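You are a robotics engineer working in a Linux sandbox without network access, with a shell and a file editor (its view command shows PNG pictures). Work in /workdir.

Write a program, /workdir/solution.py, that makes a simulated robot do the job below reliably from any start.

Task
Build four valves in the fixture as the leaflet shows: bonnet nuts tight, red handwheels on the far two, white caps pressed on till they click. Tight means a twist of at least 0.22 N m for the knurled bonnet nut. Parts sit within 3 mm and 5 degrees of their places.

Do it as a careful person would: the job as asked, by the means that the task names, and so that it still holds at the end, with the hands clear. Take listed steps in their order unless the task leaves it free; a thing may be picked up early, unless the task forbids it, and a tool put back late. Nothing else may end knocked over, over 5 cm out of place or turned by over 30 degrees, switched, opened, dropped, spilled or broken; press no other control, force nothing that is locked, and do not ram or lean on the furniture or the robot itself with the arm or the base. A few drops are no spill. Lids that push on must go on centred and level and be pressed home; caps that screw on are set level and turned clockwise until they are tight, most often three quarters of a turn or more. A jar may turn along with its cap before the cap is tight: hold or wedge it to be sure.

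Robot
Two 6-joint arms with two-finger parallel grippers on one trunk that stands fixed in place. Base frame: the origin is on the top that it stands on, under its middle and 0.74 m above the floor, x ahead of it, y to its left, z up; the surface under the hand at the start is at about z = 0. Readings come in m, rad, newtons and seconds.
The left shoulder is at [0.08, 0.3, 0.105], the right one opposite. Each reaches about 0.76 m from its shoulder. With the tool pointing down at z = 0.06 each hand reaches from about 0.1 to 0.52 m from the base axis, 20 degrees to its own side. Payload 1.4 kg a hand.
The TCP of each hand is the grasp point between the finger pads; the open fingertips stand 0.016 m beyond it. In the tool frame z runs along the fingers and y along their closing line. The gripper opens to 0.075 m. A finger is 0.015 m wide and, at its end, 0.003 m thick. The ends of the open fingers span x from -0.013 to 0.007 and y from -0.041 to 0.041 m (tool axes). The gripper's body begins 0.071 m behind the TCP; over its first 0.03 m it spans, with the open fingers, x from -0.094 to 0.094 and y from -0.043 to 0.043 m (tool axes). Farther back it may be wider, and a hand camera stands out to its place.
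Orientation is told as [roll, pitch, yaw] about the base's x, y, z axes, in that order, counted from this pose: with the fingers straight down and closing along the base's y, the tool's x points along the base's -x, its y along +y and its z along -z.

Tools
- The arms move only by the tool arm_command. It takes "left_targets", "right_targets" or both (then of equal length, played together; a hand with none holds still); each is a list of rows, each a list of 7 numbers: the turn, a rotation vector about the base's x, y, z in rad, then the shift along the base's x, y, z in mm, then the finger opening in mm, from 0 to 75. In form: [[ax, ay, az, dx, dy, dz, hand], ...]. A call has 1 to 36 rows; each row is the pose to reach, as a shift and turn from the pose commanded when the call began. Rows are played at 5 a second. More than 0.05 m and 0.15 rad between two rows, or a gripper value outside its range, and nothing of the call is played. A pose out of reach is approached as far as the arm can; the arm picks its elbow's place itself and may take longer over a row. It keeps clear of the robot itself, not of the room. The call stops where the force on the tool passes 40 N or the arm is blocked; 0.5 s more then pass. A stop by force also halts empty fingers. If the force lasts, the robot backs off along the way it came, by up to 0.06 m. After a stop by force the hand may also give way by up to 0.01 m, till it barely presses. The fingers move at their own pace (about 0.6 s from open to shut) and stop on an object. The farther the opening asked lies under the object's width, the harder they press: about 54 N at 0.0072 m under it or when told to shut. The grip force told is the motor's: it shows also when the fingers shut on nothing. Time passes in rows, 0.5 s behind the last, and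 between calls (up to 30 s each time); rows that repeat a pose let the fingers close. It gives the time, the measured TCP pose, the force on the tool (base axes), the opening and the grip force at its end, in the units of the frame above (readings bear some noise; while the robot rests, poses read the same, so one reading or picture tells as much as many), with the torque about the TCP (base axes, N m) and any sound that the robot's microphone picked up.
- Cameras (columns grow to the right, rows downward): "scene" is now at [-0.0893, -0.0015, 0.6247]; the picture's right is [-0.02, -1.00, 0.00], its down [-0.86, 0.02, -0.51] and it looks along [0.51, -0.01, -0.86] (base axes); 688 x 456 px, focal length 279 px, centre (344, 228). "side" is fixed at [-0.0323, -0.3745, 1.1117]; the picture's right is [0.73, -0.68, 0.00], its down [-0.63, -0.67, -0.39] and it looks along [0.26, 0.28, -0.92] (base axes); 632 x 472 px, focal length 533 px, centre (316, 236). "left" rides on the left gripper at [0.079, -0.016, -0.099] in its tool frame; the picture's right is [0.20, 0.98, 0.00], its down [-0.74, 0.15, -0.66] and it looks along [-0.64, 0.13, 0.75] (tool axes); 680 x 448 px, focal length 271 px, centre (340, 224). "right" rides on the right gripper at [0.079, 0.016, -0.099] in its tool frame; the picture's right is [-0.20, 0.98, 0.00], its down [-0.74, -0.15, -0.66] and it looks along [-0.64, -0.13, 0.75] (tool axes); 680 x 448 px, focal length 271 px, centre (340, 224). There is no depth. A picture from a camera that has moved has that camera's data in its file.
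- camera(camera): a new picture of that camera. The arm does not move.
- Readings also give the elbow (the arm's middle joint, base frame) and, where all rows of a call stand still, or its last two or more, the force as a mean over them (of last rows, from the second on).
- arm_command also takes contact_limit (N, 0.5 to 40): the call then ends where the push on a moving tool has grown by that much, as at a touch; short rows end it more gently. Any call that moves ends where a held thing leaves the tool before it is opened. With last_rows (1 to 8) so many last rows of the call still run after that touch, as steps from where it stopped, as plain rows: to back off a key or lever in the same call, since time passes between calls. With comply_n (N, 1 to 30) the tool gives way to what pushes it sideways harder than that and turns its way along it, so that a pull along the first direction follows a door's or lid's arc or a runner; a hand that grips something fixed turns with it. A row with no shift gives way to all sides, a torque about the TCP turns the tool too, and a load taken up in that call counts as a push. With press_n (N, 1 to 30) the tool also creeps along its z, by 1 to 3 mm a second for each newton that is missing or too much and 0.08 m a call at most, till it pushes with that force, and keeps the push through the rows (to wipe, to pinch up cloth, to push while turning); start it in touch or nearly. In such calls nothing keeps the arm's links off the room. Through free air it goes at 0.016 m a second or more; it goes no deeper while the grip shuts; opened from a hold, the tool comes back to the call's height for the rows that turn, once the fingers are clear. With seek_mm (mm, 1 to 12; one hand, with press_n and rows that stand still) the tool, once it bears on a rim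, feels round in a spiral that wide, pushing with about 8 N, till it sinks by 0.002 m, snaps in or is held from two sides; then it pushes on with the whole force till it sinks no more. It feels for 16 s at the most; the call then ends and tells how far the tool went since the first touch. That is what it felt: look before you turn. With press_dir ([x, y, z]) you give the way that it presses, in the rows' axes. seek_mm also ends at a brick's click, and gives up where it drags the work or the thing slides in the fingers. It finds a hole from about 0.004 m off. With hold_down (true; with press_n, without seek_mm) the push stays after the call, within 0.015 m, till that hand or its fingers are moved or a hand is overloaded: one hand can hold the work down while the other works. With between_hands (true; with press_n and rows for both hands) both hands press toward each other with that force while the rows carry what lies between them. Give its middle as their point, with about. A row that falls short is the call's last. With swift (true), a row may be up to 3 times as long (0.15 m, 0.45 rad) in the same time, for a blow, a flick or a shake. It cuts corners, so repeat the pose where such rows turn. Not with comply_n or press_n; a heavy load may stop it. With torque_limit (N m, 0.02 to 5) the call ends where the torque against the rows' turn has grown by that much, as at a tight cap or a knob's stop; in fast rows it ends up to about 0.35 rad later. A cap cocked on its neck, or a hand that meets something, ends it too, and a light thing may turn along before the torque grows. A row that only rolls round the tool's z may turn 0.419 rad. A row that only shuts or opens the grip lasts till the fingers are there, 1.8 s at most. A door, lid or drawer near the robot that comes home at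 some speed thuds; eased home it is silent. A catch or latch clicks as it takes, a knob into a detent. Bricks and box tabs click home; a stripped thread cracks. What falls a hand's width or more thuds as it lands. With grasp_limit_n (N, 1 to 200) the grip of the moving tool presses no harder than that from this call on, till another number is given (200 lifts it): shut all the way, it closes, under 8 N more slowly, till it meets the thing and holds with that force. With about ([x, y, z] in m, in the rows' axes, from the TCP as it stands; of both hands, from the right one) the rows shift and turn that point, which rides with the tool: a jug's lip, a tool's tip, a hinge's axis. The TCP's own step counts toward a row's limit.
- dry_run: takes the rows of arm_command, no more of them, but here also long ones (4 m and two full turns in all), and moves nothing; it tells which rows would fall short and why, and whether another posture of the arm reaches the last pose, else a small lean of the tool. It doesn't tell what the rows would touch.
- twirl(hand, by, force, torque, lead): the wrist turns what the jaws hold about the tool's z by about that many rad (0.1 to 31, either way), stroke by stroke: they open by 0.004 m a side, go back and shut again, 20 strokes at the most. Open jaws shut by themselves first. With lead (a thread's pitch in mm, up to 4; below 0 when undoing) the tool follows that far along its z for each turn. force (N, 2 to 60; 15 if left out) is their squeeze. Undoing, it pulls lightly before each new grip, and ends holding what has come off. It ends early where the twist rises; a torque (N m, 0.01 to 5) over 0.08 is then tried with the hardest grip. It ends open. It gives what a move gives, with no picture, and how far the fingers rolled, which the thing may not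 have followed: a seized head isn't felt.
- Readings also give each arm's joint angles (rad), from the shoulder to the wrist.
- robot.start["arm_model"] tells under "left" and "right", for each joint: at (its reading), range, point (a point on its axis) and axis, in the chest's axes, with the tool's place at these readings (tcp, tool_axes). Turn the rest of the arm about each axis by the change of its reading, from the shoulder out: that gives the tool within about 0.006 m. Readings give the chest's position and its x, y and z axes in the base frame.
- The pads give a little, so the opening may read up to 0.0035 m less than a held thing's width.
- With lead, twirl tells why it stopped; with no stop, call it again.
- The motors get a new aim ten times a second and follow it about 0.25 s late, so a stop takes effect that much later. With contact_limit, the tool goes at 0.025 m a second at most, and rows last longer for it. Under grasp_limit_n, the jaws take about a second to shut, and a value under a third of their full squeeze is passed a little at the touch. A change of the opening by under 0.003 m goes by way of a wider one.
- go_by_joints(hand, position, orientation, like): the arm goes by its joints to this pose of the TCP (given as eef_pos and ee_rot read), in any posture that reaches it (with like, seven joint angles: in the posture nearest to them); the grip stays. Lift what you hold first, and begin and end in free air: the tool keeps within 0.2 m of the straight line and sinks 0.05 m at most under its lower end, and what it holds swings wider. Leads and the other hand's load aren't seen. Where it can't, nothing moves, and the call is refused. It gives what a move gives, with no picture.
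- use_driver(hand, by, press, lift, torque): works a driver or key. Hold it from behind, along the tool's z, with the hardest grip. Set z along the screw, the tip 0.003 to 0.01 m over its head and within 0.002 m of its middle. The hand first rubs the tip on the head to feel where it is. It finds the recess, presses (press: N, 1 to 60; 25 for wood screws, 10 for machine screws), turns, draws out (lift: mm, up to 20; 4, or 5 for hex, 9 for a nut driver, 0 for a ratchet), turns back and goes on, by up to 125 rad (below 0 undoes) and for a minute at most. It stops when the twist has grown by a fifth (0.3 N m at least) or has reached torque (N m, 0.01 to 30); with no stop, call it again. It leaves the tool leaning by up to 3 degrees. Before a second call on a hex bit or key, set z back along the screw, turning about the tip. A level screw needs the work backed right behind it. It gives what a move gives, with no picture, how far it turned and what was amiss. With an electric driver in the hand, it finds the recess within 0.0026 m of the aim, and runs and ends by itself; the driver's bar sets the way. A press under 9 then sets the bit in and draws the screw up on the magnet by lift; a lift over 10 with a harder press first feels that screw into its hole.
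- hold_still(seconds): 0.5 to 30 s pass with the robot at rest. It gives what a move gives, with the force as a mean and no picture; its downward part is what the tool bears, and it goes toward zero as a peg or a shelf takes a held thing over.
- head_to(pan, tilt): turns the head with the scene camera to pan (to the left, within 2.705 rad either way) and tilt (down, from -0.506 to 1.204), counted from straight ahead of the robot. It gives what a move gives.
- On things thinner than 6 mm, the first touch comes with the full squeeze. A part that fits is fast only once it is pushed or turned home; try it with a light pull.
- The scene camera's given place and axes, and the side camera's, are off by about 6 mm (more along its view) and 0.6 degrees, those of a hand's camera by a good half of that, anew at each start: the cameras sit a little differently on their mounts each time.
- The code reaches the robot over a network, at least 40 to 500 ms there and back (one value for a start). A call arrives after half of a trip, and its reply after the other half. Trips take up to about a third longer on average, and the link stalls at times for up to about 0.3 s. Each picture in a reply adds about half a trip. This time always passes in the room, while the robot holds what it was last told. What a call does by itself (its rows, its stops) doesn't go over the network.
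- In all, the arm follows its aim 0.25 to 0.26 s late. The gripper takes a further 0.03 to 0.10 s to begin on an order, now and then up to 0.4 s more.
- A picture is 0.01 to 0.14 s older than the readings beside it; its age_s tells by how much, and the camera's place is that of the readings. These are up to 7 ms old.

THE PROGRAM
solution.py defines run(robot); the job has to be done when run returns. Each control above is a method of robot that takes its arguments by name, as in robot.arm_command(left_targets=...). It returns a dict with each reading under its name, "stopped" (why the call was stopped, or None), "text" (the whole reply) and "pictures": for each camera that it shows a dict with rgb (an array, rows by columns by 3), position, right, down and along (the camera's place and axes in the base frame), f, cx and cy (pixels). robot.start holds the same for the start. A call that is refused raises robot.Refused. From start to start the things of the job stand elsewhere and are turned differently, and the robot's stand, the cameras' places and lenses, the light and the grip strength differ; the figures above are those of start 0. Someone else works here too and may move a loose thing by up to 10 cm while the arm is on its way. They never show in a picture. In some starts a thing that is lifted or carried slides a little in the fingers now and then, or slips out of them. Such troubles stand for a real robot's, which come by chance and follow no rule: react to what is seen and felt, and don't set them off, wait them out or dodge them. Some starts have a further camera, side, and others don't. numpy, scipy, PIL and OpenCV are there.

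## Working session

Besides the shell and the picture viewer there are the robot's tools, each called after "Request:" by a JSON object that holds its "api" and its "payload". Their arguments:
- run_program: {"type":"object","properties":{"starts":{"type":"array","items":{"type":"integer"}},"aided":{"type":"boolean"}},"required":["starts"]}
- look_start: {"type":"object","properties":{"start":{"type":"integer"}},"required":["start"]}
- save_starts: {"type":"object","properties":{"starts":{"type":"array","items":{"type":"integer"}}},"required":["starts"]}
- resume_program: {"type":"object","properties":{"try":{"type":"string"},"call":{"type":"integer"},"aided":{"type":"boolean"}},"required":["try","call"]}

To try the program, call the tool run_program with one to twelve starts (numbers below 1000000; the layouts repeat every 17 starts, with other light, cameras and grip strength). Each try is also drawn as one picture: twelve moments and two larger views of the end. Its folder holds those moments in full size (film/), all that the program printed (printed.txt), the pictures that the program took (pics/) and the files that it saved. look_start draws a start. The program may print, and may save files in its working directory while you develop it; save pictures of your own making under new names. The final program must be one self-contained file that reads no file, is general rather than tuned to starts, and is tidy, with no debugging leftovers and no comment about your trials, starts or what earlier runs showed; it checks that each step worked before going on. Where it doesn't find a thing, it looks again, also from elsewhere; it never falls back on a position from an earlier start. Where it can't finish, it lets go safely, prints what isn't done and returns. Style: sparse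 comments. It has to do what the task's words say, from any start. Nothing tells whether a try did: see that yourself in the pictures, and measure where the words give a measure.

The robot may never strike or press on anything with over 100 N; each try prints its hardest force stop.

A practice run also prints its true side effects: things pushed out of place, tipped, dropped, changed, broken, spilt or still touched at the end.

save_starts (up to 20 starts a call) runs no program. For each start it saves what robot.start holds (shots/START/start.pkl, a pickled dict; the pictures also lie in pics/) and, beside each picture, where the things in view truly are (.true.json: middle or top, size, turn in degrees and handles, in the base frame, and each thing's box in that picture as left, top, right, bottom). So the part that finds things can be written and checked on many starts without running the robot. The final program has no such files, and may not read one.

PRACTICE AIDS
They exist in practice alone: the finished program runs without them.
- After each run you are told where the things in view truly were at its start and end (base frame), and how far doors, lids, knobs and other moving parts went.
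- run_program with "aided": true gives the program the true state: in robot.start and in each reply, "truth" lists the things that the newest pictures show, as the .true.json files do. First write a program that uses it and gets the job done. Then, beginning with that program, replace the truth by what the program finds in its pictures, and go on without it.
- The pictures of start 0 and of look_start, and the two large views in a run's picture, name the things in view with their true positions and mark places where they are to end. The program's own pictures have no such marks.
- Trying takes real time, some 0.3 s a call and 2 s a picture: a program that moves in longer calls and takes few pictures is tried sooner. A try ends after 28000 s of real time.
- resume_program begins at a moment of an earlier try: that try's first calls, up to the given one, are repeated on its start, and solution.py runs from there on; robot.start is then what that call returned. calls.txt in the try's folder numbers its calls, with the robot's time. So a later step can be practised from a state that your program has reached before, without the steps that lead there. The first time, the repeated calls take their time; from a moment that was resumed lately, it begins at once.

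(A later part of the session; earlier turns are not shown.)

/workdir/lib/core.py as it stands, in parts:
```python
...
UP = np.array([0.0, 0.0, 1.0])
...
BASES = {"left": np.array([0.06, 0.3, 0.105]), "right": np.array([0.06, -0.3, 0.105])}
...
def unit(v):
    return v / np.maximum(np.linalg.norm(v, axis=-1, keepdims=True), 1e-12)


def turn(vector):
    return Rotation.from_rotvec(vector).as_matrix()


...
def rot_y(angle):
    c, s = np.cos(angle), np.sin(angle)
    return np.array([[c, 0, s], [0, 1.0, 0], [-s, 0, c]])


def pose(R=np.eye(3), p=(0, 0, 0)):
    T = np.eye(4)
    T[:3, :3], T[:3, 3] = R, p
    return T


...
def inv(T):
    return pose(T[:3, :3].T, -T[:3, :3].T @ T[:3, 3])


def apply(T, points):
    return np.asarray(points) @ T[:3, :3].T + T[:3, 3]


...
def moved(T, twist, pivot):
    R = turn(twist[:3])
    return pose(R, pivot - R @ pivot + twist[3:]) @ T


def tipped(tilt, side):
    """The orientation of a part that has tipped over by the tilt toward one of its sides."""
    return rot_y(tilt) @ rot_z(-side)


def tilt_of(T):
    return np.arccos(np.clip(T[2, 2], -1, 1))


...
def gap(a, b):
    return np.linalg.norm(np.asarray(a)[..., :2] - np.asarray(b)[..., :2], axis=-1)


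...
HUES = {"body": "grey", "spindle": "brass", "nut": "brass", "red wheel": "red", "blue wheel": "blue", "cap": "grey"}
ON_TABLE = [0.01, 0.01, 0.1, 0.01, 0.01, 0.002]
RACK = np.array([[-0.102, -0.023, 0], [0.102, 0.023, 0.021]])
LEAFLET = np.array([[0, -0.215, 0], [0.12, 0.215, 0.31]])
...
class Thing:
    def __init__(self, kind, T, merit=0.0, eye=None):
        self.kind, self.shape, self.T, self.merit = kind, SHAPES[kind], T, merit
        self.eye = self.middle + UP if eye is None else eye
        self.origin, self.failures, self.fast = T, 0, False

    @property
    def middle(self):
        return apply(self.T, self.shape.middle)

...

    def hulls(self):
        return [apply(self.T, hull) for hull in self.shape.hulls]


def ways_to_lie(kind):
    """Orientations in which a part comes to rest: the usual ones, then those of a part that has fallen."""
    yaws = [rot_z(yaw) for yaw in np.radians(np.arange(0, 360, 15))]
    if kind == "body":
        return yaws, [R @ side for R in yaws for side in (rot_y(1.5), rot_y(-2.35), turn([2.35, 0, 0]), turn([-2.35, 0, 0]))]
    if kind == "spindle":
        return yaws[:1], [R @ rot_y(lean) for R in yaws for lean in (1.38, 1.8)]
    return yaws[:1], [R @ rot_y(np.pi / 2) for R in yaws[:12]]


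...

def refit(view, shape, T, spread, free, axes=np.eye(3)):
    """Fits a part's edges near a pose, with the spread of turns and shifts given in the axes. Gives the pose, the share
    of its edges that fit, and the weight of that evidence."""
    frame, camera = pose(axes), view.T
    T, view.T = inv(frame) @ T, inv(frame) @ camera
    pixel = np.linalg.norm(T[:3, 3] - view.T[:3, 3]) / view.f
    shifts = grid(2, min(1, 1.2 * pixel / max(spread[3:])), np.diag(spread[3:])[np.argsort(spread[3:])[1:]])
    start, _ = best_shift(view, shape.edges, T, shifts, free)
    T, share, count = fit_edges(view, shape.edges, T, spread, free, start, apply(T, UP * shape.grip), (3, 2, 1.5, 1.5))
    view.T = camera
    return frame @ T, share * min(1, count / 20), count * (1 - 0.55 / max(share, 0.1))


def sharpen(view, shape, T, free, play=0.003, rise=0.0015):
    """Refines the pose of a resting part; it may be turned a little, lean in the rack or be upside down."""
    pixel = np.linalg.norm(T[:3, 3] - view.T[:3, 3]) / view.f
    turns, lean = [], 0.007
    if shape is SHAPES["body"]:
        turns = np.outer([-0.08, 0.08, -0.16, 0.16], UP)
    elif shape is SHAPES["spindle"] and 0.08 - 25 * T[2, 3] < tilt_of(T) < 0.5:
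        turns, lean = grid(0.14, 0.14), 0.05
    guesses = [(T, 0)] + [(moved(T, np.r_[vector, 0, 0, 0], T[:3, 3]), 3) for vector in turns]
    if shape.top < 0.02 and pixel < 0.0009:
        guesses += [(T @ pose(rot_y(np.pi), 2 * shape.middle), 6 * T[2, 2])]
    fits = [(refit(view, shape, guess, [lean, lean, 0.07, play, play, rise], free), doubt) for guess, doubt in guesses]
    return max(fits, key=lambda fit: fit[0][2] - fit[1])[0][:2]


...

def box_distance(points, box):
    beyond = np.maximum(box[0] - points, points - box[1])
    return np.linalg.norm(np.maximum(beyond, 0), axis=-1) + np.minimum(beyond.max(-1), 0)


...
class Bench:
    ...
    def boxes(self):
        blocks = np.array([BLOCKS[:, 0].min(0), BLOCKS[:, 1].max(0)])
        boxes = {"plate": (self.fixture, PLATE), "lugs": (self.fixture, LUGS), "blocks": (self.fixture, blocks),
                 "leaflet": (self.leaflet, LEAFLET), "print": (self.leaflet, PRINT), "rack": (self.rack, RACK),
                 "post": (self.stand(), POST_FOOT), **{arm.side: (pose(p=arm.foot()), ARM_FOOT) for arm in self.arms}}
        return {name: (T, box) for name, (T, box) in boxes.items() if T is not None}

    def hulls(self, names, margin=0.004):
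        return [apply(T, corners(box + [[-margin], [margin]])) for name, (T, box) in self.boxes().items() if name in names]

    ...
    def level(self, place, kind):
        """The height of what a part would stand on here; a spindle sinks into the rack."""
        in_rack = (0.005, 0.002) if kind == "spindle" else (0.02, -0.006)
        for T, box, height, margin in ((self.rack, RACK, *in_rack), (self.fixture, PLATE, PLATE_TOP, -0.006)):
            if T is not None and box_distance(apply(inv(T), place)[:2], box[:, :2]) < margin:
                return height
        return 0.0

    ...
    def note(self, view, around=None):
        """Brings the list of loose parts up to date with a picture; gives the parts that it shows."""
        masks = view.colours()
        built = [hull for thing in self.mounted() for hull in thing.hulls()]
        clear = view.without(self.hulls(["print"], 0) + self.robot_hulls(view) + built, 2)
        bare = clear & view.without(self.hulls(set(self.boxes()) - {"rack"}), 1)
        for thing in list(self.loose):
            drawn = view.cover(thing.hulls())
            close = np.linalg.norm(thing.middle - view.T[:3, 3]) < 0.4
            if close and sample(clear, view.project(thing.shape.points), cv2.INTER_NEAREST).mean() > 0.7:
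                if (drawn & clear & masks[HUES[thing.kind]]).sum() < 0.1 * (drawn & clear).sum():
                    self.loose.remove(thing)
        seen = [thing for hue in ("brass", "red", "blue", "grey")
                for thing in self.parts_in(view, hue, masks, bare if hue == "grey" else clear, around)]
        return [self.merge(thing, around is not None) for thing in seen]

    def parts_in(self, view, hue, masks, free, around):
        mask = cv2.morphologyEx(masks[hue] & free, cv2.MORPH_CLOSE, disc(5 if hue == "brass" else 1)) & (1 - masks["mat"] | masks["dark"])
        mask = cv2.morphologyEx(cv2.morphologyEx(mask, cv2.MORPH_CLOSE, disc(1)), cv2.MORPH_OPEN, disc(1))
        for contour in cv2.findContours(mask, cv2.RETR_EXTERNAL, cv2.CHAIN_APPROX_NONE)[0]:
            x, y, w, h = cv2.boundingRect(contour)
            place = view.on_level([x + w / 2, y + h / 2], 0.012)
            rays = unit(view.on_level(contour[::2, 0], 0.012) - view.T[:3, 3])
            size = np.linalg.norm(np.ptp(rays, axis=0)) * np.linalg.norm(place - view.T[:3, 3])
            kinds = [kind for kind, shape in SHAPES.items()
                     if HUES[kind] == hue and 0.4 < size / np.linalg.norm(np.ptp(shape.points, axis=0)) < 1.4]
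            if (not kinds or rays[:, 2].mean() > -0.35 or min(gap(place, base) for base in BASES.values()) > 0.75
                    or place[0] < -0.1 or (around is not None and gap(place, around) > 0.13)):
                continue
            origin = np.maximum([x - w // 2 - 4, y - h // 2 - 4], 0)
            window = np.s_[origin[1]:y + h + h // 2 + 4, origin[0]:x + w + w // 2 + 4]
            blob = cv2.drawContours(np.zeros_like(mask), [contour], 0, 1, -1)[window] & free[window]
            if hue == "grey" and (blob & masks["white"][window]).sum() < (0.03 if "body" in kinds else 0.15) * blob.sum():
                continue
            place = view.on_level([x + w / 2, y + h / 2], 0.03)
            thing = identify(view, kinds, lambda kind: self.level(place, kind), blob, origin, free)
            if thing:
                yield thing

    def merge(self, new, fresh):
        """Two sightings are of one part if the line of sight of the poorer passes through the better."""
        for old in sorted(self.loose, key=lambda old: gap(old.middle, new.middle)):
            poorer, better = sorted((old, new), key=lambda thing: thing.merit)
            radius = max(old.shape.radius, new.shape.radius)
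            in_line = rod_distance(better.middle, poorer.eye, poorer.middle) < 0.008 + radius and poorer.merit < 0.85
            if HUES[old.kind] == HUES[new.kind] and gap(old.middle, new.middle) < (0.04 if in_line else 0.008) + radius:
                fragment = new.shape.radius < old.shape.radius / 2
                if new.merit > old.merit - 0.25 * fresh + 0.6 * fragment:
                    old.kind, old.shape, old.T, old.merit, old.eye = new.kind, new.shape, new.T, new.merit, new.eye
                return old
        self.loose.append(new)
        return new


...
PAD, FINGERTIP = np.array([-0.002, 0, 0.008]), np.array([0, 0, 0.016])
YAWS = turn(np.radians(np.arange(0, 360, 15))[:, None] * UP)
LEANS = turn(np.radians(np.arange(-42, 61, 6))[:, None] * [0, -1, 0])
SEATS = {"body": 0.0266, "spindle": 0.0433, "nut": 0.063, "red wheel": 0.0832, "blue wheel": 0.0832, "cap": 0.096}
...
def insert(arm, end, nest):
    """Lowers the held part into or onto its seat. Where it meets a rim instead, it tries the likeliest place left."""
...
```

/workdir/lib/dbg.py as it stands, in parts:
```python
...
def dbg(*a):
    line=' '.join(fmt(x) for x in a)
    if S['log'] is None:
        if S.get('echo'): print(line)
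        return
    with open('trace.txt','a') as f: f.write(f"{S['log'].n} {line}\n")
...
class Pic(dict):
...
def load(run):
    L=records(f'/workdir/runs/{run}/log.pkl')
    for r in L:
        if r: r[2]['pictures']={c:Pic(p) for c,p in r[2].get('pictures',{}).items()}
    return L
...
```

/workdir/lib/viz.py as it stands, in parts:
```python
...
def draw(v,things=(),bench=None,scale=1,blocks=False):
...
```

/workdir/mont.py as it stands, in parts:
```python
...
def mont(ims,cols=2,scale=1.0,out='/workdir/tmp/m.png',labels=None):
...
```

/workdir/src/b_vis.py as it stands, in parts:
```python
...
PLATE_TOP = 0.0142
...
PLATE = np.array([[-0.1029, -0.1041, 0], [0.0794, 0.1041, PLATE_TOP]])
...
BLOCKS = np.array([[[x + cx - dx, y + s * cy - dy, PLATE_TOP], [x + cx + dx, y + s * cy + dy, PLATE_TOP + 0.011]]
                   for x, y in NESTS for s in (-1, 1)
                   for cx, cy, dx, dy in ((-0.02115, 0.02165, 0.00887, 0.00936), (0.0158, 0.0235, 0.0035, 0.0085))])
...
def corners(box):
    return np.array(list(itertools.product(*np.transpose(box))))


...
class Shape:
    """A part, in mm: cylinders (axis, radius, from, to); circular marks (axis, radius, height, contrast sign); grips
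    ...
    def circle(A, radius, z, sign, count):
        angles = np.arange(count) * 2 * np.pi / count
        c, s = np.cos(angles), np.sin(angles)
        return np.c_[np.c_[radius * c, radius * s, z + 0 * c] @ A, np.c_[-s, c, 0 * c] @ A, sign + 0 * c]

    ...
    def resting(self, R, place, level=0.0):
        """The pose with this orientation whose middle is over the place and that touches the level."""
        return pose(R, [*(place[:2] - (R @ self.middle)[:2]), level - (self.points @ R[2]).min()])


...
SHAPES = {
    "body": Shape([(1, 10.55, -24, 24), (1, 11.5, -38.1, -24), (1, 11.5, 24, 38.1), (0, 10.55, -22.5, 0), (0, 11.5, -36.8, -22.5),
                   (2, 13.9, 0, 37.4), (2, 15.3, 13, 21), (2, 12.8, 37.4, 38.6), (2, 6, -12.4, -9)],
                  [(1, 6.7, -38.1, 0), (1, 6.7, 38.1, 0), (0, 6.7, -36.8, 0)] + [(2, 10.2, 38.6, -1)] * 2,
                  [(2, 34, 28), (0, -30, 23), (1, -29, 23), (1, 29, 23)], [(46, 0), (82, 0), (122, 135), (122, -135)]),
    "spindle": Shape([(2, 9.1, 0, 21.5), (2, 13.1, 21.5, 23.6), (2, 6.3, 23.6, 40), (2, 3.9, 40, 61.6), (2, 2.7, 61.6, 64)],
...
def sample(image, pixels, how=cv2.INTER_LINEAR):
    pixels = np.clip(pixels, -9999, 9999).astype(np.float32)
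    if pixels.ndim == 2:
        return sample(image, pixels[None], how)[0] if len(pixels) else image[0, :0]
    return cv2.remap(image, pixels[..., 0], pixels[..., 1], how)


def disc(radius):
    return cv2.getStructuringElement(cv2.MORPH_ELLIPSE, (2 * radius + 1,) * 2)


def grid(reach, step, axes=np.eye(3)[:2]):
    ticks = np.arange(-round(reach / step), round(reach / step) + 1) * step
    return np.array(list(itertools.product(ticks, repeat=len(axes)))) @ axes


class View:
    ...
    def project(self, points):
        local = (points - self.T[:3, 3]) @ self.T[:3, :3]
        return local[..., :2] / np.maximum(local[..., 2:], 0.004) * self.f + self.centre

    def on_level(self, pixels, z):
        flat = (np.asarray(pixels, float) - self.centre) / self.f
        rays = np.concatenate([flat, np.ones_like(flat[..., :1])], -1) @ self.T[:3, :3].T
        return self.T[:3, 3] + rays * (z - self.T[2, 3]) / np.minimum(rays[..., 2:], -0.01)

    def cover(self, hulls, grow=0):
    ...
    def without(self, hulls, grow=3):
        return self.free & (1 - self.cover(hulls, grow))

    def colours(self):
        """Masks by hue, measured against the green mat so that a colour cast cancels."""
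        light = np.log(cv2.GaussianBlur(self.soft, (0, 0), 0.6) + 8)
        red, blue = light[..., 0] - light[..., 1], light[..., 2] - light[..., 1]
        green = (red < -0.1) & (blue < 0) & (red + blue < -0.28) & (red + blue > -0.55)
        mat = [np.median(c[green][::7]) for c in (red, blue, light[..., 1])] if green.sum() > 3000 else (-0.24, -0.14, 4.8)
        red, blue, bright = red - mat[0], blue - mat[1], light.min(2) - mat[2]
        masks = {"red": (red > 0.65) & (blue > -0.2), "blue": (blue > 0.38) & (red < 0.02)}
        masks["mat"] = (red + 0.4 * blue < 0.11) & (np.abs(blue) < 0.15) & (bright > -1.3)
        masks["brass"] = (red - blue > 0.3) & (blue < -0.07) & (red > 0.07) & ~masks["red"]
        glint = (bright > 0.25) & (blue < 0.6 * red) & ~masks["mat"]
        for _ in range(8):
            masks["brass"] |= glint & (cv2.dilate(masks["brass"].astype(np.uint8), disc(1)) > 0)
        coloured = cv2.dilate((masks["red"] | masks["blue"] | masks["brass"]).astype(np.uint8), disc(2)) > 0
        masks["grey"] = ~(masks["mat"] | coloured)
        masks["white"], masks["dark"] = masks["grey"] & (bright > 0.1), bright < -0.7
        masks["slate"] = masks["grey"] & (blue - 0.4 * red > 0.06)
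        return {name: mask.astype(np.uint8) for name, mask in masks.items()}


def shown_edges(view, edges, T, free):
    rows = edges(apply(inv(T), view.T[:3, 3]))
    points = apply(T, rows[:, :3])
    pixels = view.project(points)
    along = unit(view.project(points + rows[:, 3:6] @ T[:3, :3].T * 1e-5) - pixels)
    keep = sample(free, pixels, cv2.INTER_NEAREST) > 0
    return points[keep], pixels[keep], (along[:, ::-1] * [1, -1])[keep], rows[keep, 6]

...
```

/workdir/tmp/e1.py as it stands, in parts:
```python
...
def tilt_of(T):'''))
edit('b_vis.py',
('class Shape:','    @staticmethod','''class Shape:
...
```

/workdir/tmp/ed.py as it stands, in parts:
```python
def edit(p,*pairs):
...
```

View /workdir/tmp/m.png

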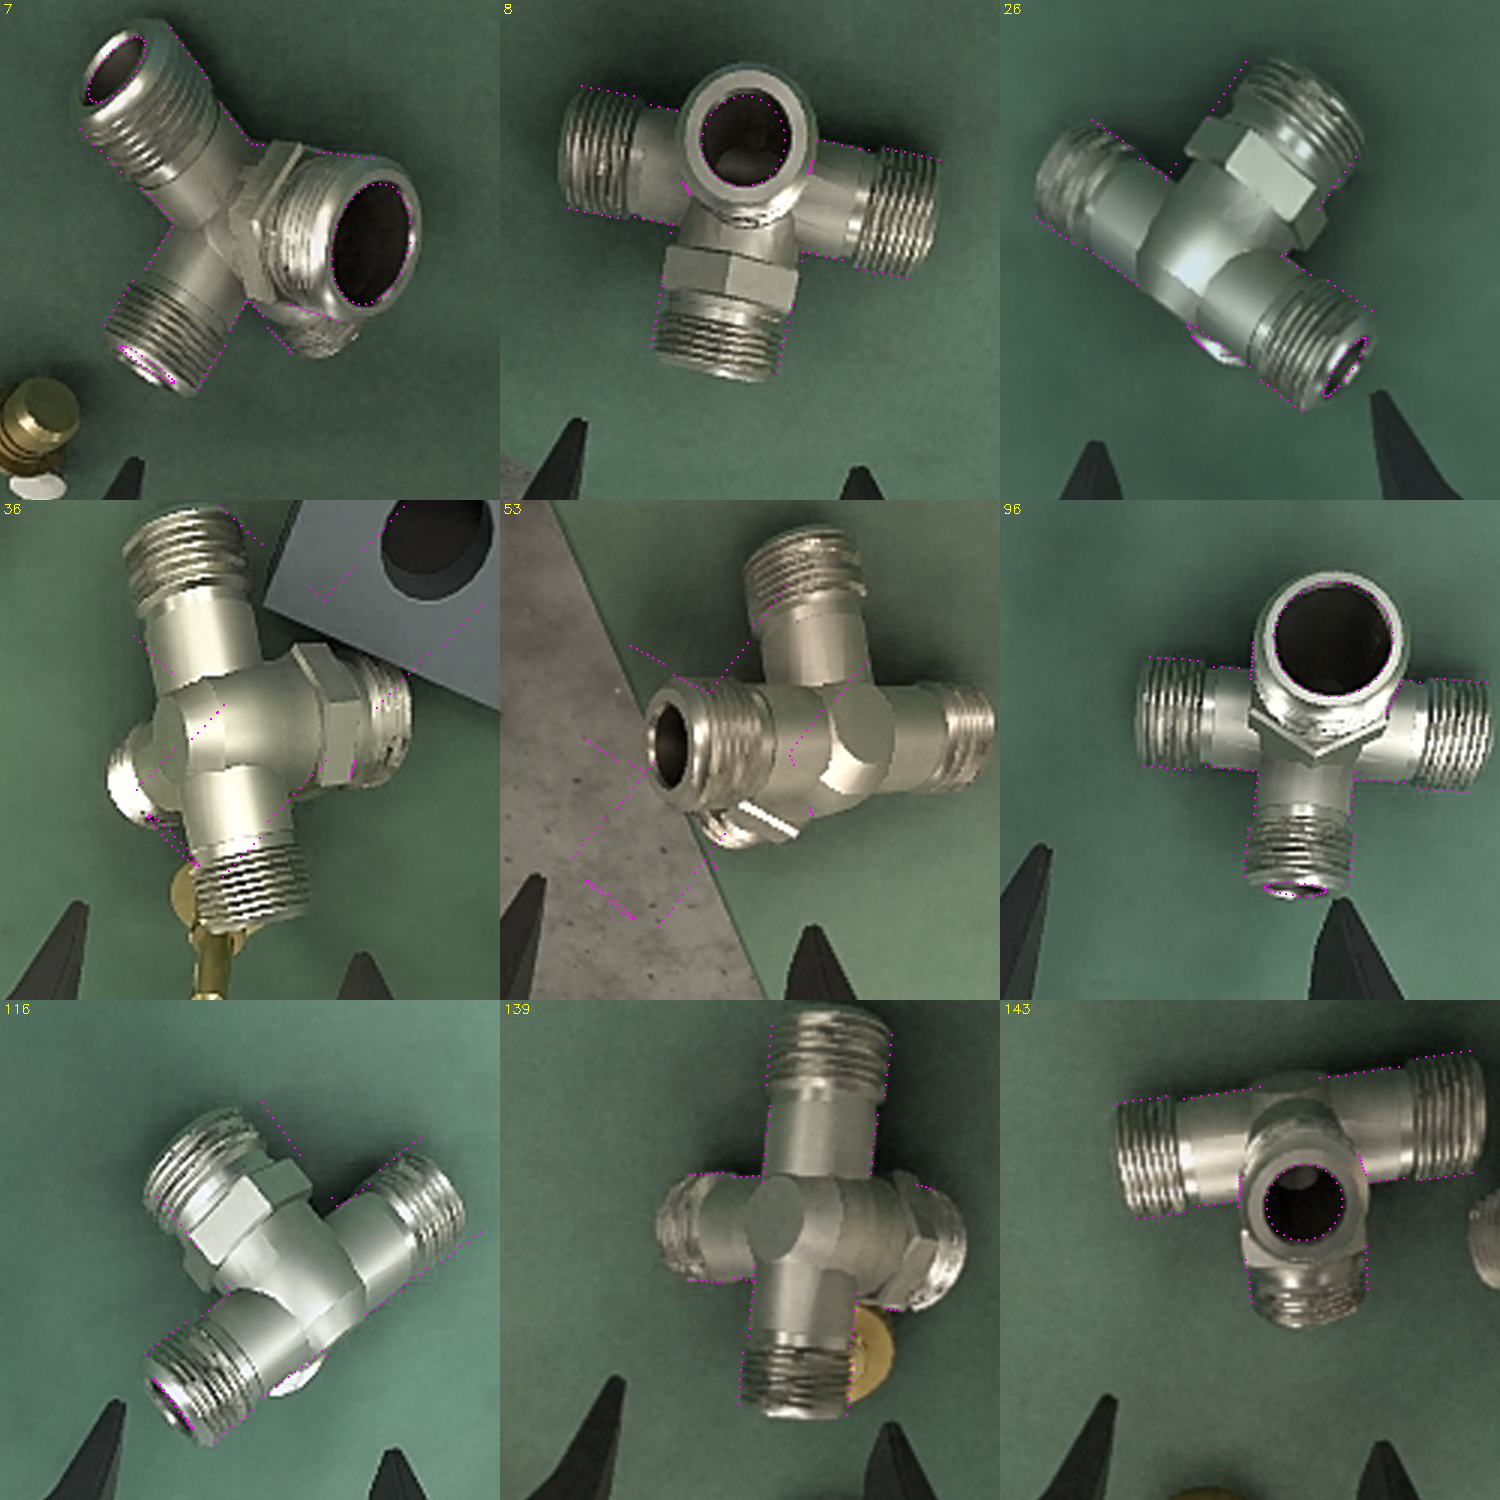

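```bash
cd /workdir; cat > tmp/e2.py <<'E'
import sys; sys.path.insert(0,'/workdir/tmp'); from ed import edit
edit('b_vis.py',
('    "body": Shape(','                  [(2, 34, 28)','''    "body": Shape([(1, 10.55, -24, 24), (1, 11.5, -36.8, -24), (1, 11.5, 24, 36.8), (1, 10.3, -38.1, -36.8), (1, 10.3, 36.8, 38.1),
                   (0, 10.55, -22.5, 0), (0, 11.5, -35.5, -22.5), (0, 10.3, -36.8, -35.5), (2, 6, -12.4, -9), (2, 12.5, 4.5, 16.4),
                   (2, 15, 16.4, 24.5), (2, 13.9, 24.5, 37.4), (2, 12.8, 37.4, 38.6)],
                  [(1, 6.7, -38.1, 1), (1, 6.7, 38.1, -1), (0, 6.7, -36.8, 1), (2, 10.2, 38.6, -1), (2, 10.2, 38.6, -1),
                   (1, 11.5, -36.8, 0), (1, 11.5, 36.8, 0), (0, 11.5, -35.5, 0), (2, 13.9, 37.4, 0)],
'''),
('''LUGS = ''','''LABEL = np.array([[-0.1, -0.048, PLATE_TOP], [-0.085, 0.048, PLATE_TOP]])
LUGS = '''),
('''        return {name: mask.astype(np.uint8) for name, mask in masks.items()}
''','''        return {name: mask.astype(np.uint8) for name, mask in masks.items()}

    def plain(self):
        """Wide areas without contrast, such as the bare table, the plate and the rack."""
        light = cv2.GaussianBlur(self.soft.mean(2), (0, 0), 1.2) + 30
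        calm = cv2.dilate(light, disc(2)) < 1.1 * cv2.erode(light, disc(2))
        _, labels, stats, _ = cv2.connectedComponentsWithStats(cv2.erode(calm.astype(np.uint8), disc(1)), connectivity=4)
        wide = np.r_[False, stats[1:, 4] > (0.025 * self.f / self.T[2, 3]) ** 2]
        return cv2.dilate(wide[labels].astype(np.uint8), disc(5))
'''))
edit('c_bench.py',
('''        self.origin, self.failures, self.fast = T, 0, False
''','''        self.origin, self.failures, self.fast, self.face_seen = T, 0, False, False
'''),
('def ways_to_lie(kind):','def refit(','''def ways_to_lie(shape, rarity):
    """Orientations of a part that stands (0), has fallen over (1) or leans on something (2), in groups of one kind."""
    leaning = [(tilt, side) for tilt in np.radians(np.arange(22, 180, 22))
               for side in np.arange(0, 6.2, 7 if shape.round else 0.4 / np.sin(tilt))]
    return [YAWS[:1 if shape.round and not tilt else None] @ tipped(tilt, side) for tilt, side in ([(0, 0)], shape.falls, leaning)[rarity]]


class Blob:
    """A patch of one hue, cut out of a picture at a coarse scale."""

    def __init__(self, view, mask, free, pixel):
        x, y, w, h = cv2.boundingRect(mask)
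        self.view, self.pixel, self.middle = view, pixel, np.array([x + w / 2, y + h / 2])
        self.scale, size = min(1, 60 / (w + h)), np.array([w, h]) + max(w, h) + 12
        self.origin = self.middle - size / 2
        warp = np.c_[np.eye(2), -self.origin] * self.scale
        self.mask, self.free = (cv2.warpAffine(m.astype(np.float32), warp, (size * self.scale).astype(int)) for m in (mask, free))

    def overlaps(self, shape, T):
        """How well the part's outline matches the blob under each shift. In a near picture the blob may hold other parts too."""
        drawn = np.zeros(2 * np.array(self.mask.shape), np.float32)
        pixels = (self.view.project(apply(T, shape.points)) - self.origin) * self.scale * 2 + 0.5
        for hull in (np.clip(pixels, -999, 999) * 16).astype(np.int32).reshape(len(shape.hulls), -1, 2):
            cv2.fillConvexPoly(drawn, cv2.convexHull(hull), 1, shift=4)
        drawn = cv2.resize(drawn, self.mask.shape[::-1], interpolation=cv2.INTER_AREA)
        wider = cv2.dilate(drawn, disc(1 + int(0.003 * self.scale / self.pixel)))
        inside, near, seen = (cv2.filter2D(image, -1, kernel, borderType=cv2.BORDER_CONSTANT)
                              for image, kernel in ((self.mask, drawn), (self.mask, wider), (self.free, drawn)))
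        stray, share = (self.mask.sum() - near) * (0.2 if self.pixel < NEAR else 1), seen / (drawn.sum() + 1)
        return np.where(share > 0.5, inside / (seen + near - inside + stray + 1) * np.abs(share) ** 0.3, 0)

    def match(self, shape, R, level):
        """Rests a part on a level under the blob; gives the overlap of the two outlines and the pose."""
        height = level + (R @ shape.middle)[2] - (shape.points @ R[2]).min()
        overlaps = self.overlaps(shape, shape.resting(R, self.view.on_level(self.middle, height), level))
        _, overlap, _, best = cv2.minMaxLoc(overlaps)
        shift = (best - np.array(overlaps.shape[::-1]) // 2) / self.scale
        return overlap, shape.resting(R, self.view.on_level(self.middle + shift, height), level)


'''),
('def sharpen(','def box_distance','''def flipped(shape, T):
    return T @ pose(rot_y(np.pi), 2 * shape.middle)


def face_is_right(view, shape, T, free):
    """Whether a flat part shows the face, hollow or closed, that its pose turns to the camera; None if neither shows well."""
    sight = apply(inv(T), view.T[:3, 3]) - shape.middle
    if not shape.hollow or abs(unit(sight)[2]) < 0.35 or np.linalg.norm(sight) / view.f > NEAR:
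        return None
    face, *radii = shape.hollow
    expected = (face > shape.middle[2]) == (sight[2] > 0)
    rings = [view.project(apply(T, shape.circle(np.eye(3), r, face if expected else shape.top - face, 0, 24)[:, :3])) for r in radii]
    seen = np.all([sample(free, ring, cv2.INTER_NEAREST) for ring in rings], 0)
    if seen.sum() < 10:
        return None
    inner, outer = (sample(view.soft, ring[seen]).max(1) + 5 for ring in rings)
    dbg("shade", np.mean(np.log(inner / outer)), np.median(np.log(inner / outer)), unit(sight)[2], expected)  # DEV
    return (np.median(inner / outer) < 0.85) == expected


def sharpen(view, shape, T, free, play=0.003, lean=0.007):
    """Refines the pose of a resting part; it may be turned a little, or lean in the rack."""
    turns = []
    if not shape.round or abs(T[2, 2]) < 0.85:
        turns = np.outer([-0.1, 0.1], UP)
    elif shape is SHAPES["spindle"] and tilt_of(T) > 0.08 - 25 * T[2, 3]:
        turns, lean = grid(0.14, 0.14), 0.05
    guesses = [(T, 0)] + [(moved(T, np.r_[vector, 0, 0, 0], T[:3, 3]), 3) for vector in turns]
    spread = [lean, lean, 0.07, play, play, 0.001 + 0.03 * lean]
    fits = [(refit(view, shape, guess, spread, free), doubt) for guess, doubt in guesses]
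    return max(fits, key=lambda fit: fit[0][2] - fit[1])[0][:2]


def identify(blob, kinds, level, free):
    """The part that explains a blob best, or None."""
    view, pixel, best = blob.view, blob.pixel, (0.0, None)
    for rarity, good_enough in enumerate((1.2, 1.0, 0)[:3 if pixel < 0.0009 else 2]):
        tried = []
        for kind in kinds:
            for group in ways_to_lie(SHAPES[kind], rarity):
                matches = [(*blob.match(SHAPES[kind], R, level(kind)), kind) for R in group]
                tried += [match for k, match in enumerate(matches) if matches[k - 1][0] <= match[0] >= matches[k + 1 - len(group)][0]]
        tried.sort(key=lambda match: -match[0])
        for overlap, T, kind in tried[:2 + 4 * rarity]:
            if overlap > max(0.5, tried[0][0] - 0.12):
                shape, share = SHAPES[kind], 0.55
                if pixel < NEAR:
                    guesses = [T, flipped(shape, T)] if shape.hollow and not rarity else [T]
                    T, share = max((sharpen(view, shape, guess, free, 0.002 + pixel, (0.007, 0.02, 0.12)[rarity]) for guess in guesses),
                                   key=lambda fit: fit[1])
                score = overlap + 0.5 * share - (0.02 + 50 * pixel) * rarity
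                dbg("cand", rarity, kind, np.degrees(tilt_of(T)), overlap, share)  # DEV
                if score > best[0] and overlap + 0.5 * share > 0.85 + 0.05 * rarity:
                    best = score, Thing(kind, T, score - 250 * pixel, view.T[:3, 3])
        if best[0] > good_enough:
            break
    return best[1] and best[1].check_face(view, free)


'''),
('''    def hulls(self):
        return [apply(self.T, hull) for hull in self.shape.hulls]
''','''    def hulls(self):
        return [apply(self.T, hull) for hull in self.shape.hulls]

    def check_face(self, view, free):
        """Turns a flat part's pose over if the picture shows its other face."""
        right = face_is_right(view, self.shape, self.T, free)
        self.face_seen |= right is not None
        if not (self.face_seen or self.T[2, 2] > -0.9 or not self.shape.hollow if right is None else right):
            self.T = sharpen(view, self.shape, flipped(self.shape, self.T), free)[0]
        return self
'''),
('''ON_TABLE = [0.01, 0.01, 0.1, 0.01, 0.01, 0.002]
''','''NEAR = 0.0015  # metres a pixel, below which a part's edges can be fitted
YAWS = turn(np.radians(np.arange(0, 360, 15))[:, None] * UP)
'''),
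('''        bare = clear & view.without(self.hulls(set(self.boxes()) - {"rack"}), 1)
''','''        low = view.T[2, 3] < 0.4
        fittings = [apply(self.fixture, corners(box + [[-0.002], [0.002]])) for box in (*BLOCKS, LABEL)]
        plate = view.cover([apply(self.fixture, corners(PLATE)[1::2])]) * low
        bare = clear & view.without(fittings, 2) & (plate | view.without(self.hulls(set(self.boxes()) - {"rack"}), 1))
        masks["grey"] &= 1 - view.plain() * low
'''),
('    def parts_in(','    def merge(','''    def parts_in(self, view, hue, masks, free, around):
        mask = cv2.morphologyEx(masks[hue] & free, cv2.MORPH_CLOSE, disc(5 if hue == "brass" else 1)) & (1 - masks["mat"] | masks["dark"])
        contours = outlines(cv2.morphologyEx(mask, cv2.MORPH_CLOSE, disc(1)), 1)
        for contour in contours:
            place = view.on_level((contour.min(0) + contour.max(0))[0] / 2, 0.02)
            distance = np.linalg.norm(place - view.T[:3, 3])
            rays = unit(view.on_level(contour[::2, 0], 0.02) - view.T[:3, 3])
            size, pixel = np.linalg.norm(np.ptp(rays, axis=0)) * distance, distance / view.f
            kinds = [kind for kind, shape in SHAPES.items()
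                     if HUES[kind] == hue and 0.4 < size / np.linalg.norm(np.ptp(shape.points, axis=0)) < 1.4 + 0.6 * (pixel < NEAR)]
            if (not kinds or rays[:, 2].mean() > -0.35 or min(gap(place, base) for base in BASES.values()) > 0.75
                    or place[0] < -0.1 or (around is not None and gap(place, around) > 0.13)):
                continue
            patch = cv2.drawContours(np.zeros_like(mask), [contour], 0, 1, -1) & free
            if hue == "grey" and (patch & masks["white"]).sum() < (0.03 if "body" in kinds else 0.15) * patch.sum():
                continue
            thing = identify(Blob(view, patch, free, pixel), kinds, lambda kind: self.level(place, kind), free)
            if thing:
                yield thing
                free = free & view.without(thing.hulls(), 2)
                contours += outlines(patch & free, 3) * int(pixel < NEAR)

'''),
('''                    old.kind, old.shape, old.T, old.merit, old.eye = new.kind, new.shape, new.T, new.merit, new.eye
''','''                    if old.kind == new.kind and old.face_seen > new.face_seen and old.T[:, 2] @ new.T[:, 2] < -0.8:
                        new.T = flipped(new.shape, new.T)
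                    old.kind, old.shape, old.T, old.merit, old.eye = new.kind, new.shape, new.T, new.merit, new.eye
                    old.face_seen |= new.face_seen
'''),
('class Blob:','''def outlines(mask, radius):
    return list(cv2.findContours(cv2.morphologyEx(mask, cv2.MORPH_OPEN, disc(radius)), cv2.RETR_EXTERNAL, cv2.CHAIN_APPROX_NONE)[0])


class Blob:'''))
edit('f_plan.py',('''YAWS = turn(np.radians(np.arange(0, 360, 15))[:, None] * UP)
''',''))
E
python3 tmp/e2.py; python3 build.py; cat > tmp/de.py <<'E'
# de.py kind [tags] : evaluate recognition on drop data
import os; os.environ['OPENBLAS_NUM_THREADS']='1'
import sys,glob; sys.path[:0]=['/workdir/lib','/workdir']
from dbg import *
from viz import *
import core
from mont import mont
kind=sys.argv[1]; tags=[a for a in sys.argv[2:] if not a.isdigit()] or ['hover','high','close']; only=[int(a) for a in sys.argv[2:] if a.isdigit()]
D=pickle.load(open(f'/workdir/tmp/drops_{kind}.pkl','rb'))
ims=[];lab=[];res={};log=[]
core.dbg=lambda *a: log.append(a)
for i,d in enumerate(D):
    t=d['truth']
    if not t or d['tag'] not in tags or t['centre'][2]<-0.01 or (only and i not in only): continue
    v=View(Pic(d['pic'])); v.T=d['T']; c=np.array(t['centre']); p=v.project(c)
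    v.free=np.unpackbits(d['free'])[:np.prod(d['shape'])].reshape(d['shape'])
    dist=np.linalg.norm(c-v.T[:3,3])
    if sample(v.free,v.project(c+unit(grid(1,1,np.eye(3)))*max(t['size'])/2.5),0).mean()<0.7 or dist>(0.4 if d['tag']=='high' else 0.25): continue
    b=pickle.loads(d['bench']); b.loose=[]; log.clear(); t0=time.time()
    seen=b.note(v,c); dt=time.time()-t0
    near=sorted([s for s in seen if s.kind==d['kind'] and gap(s.middle,c)<0.03],key=lambda s:gap(s.middle,c))
    r='miss' if not near else 'ok' if abs(np.degrees(tilt_of(near[0].T))-t['tilt'])<12 else 'wrong'
    res.setdefault((d['tag'],t['tilt']),[]).append(r)
    if r!='ok' or only or os.environ.get('ALL'):
        print(i,d['tag'],t['tilt'],r,[(s.kind,round(np.degrees(tilt_of(s.T))),round(s.merit,2)) for s in seen if gap(s.middle,c)<0.05],round(dt,1))
        if only:
            for l in log: print('    ',*map(fmt,l))
        s=110/(v.f/((c-v.T[:3,3])@v.T[:3,2])*max(t['size'])*0.9); im=draw(v,seen,scale=s)
        ims.append(cv2.warpAffine(im,np.array([[1,0,110-int(s*p[0])],[0,1,110-int(s*p[1])]],float),(220,220))); lab.append(f"{i} t{t['tilt']} {r}")
for k in sorted(res): print(k,{r:res[k].count(r) for r in set(res[k])})
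if ims: mont(ims[:49],7,labels=lab[:49],out=f'/workdir/tmp/m_{kind}.png')
E
(time python3 tmp/de.py body > tmp/o1.txt 2>&1) 2>&1 | grep real & (time (for k in nut spindle wheel cap; do python3 tmp/de.py $k; done > tmp/o2.txt 2>&1)) 2>&1 | grep real; wait; cat tmp/o1.txt tmp/o2.txt | sed 's/np.float64//g'
```

```text
real	4m25.627s
real	5m40.219s
9 hover 46 wrong [('body', 122, (0.73)), ('body', 122, (0.73))] 13.7
13 high 155 miss [] 0.8
14 hover 155 miss [] 7.5
15 hover 155 wrong [('body', 131, (0.8))] 8.6
16 hover 155 miss [] 9.3
32 high 122 wrong [('body', 0, (0.54)), ('body', 0, (0.54))] 1.3
52 high 122 wrong [('body', 0, (0.65))] 0.7
70 high 0 miss [('cap', 90, (0.69)), ('cap', 0, (0.7)), ('cap', 0, (0.78)), ('cap', 0, (0.7))] 1.0
85 high 82 miss [('body', 0, (0.73)), ('body', 0, (0.73))] 1.7
86 hover 82 miss [('body', 110, (0.77)), ('body', 110, (0.77))] 7.0
87 hover 82 wrong [('body', 0, (0.83))] 8.4
88 hover 82 miss [('body', 110, (0.79)), ('body', 110, (0.79))] 7.0
Traceback (most recent call last):
  File "/workdir/tmp/de.py", line 20, in <module>
    seen=b.note(v,c); dt=time.time()-t0
  File "/workdir/lib/core.py", line 702, in note
    for thing in self.parts_in(view, hue, masks, bare if hue == "grey" else clear, around)]
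                 ~~~~~~~~~~~~~^^^^^^^^^^^^^^^^^^^^^^^^^^^^^^^^^^^^^^^^^^^^^^^^^^^^^^^^^^^^
  File "/workdir/lib/core.py", line 721, in parts_in
    thing = identify(Blob(view, patch, free, pixel), kinds, lambda kind: self.level(place, kind), free)
                     ~~~~^^^^^^^^^^^^^^^^^^^^^^^^^^
  File "/workdir/lib/core.py", line 499, in __init__
    self.scale, size = min(1, 60 / (w + h)), np.array([w, h]) + max(w, h) + 12
                              ~~~^~~~~~~~~
ZeroDivisionError: division by zero
7 hover 180 wrong [('nut', 0, (1.12))] 0.1
17 high 180 wrong [('nut', 0, (1.09))] 0.1
20 hover 180 wrong [('nut', 0, (1.18))] 0.1
25 hover 180 wrong [('nut', 0, (1.16))] 0.1
33 high 180 wrong [('nut', 0, (0.91))] 0.1
36 hover 180 wrong [('nut', 0, (1.13))] 0.8
40 hover 180 wrong [('nut', 0, (1.17))] 0.1
51 hover 180 wrong [('nut', 0, (1.12))] 0.1
54 high 180 wrong [('nut', 0, (1.04))] 0.6
57 hover 180 wrong [('nut', 0, (1.11))] 0.1
75 hover 180 wrong [('nut', 0, (1.11))] 1.4
76 hover 180 wrong [('nut', 0, (1.12))] 1.3
84 high 180 wrong [('nut', 0, (0.86)), ('nut', 0, (1.14))] 0.6
93 hover 180 wrong [('nut', 0, (1.13))] 0.9
120 high 180 wrong [('nut', 0, (1.08))] 0.1
129 hover 180 wrong [('nut', 68, (0.93))] 1.9
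138 high 180 wrong [('nut', 0, (1.04))] 0.1
139 hover 180 wrong [('nut', 0, (1.14))] 0.1
141 hover 180 wrong [('nut', 0, (1.09))] 0.1
142 close 180 wrong [('nut', 0, (0.99))] 0.4
164 hover 180 wrong [('nut', 0, (1.16))] 0.4
167 high 180 miss [] 0.4
172 close 180 miss [] 0.8
('close', 0) {'ok': 2}
('close', 90) {'ok': 1}
('close', 180) {'wrong': 1, 'miss': 1, 'ok': 13}
('high', 0) {'ok': 7}
('high', 180) {'wrong': 6, 'miss': 1, 'ok': 18}
('hover', 0) {'ok': 7}
('hover', 90) {'ok': 3}
('hover', 180) {'wrong': 14, 'ok': 24}
3 hover 78 wrong [('spindle', 103, (0.87))] 2.7
6 high 78 miss [('nut', 90, (0.78)), ('nut', 90, (0.78))] 1.6
8 hover 78 wrong [('spindle', 103, (0.78)), ('spindle', 78, (0.92))] 4.0
9 hover 78 miss [('nut', 127, (0.94)), ('nut', 127, (0.94))] 13.6
30 high 78 wrong [('spindle', 102, (0.73))] 0.4
33 hover 8 wrong [('spindle', 0, (0.9)), ('spindle', 79, (0.86))] 0.8
36 high 8 miss [('nut', 0, (0.78))] 0.9
44 high 77 wrong [('spindle', 103, (0.8))] 0.4
57 high 78 wrong [('spindle', 103, (0.77))] 1.1
83 hover 78 wrong [('spindle', 103, (0.9))] 0.3
87 hover 78 miss [] 9.5
('high', 0) {'ok': 2}
('high', 8) {'miss': 1, 'ok': 2}
('high', 71) {'ok': 1}
('high', 77) {'wrong': 1, 'ok': 1}
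('high', 78) {'miss': 1, 'wrong': 2, 'ok': 16}
('high', 103) {'ok': 2}
('hover', 0) {'ok': 3}
('hover', 8) {'wrong': 1, 'ok': 2}
('hover', 71) {'ok': 3}
('hover', 77) {'ok': 3}
('hover', 78) {'miss': 2, 'wrong': 3, 'ok': 31}
('hover', 103) {'ok': 3}
Traceback (most recent call last):
  File "/workdir/tmp/de.py", line 20, in <module>
    seen=b.note(v,c); dt=time.time()-t0
  File "/workdir/lib/core.py", line 702, in note
    for thing in self.parts_in(view, hue, masks, bare if hue == "grey" else clear, around)]
                 ~~~~~~~~~~~~~^^^^^^^^^^^^^^^^^^^^^^^^^^^^^^^^^^^^^^^^^^^^^^^^^^^^^^^^^^^^
  File "/workdir/lib/core.py", line 721, in parts_in
    thing = identify(Blob(view, patch, free, pixel), kinds, lambda kind: self.level(place, kind), free)
                     ~~~~^^^^^^^^^^^^^^^^^^^^^^^^^^
  File "/workdir/lib/core.py", line 499, in __init__
    self.scale, size = min(1, 60 / (w + h)), np.array([w, h]) + max(w, h) + 12
                              ~~~^~~~~~~~~
ZeroDivisionError: division by zero
33 high 88 wrong [('cap', 0, (0.92))] 1.1
44 high 86 wrong [('cap', 0, (0.91))] 1.1
88 hover 90 miss [] 0.0
91 close 90 wrong [('cap', 0, (1.0))] 0.8
164 hover 88 wrong [('cap', 0, (1.07))] 0.1
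165 close 88 wrong [('cap', 0, (1.09))] 0.5
('close', 0) {'ok': 1}
('close', 86) {'ok': 2}
('close', 88) {'ok': 2, 'wrong': 1}
('close', 90) {'wrong': 1}
('close', 180) {'ok': 3}
('high', 0) {'ok': 2}
('high', 86) {'ok': 3, 'wrong': 1}
('high', 88) {'ok': 7, 'wrong': 1}
('high', 180) {'ok': 7}
('hover', 0) {'ok': 6}
('hover', 86) {'ok': 6}
('hover', 88) {'ok': 14, 'wrong': 1}
('hover', 90) {'miss': 1, 'ok': 2}
('hover', 180) {'ok': 10}
```

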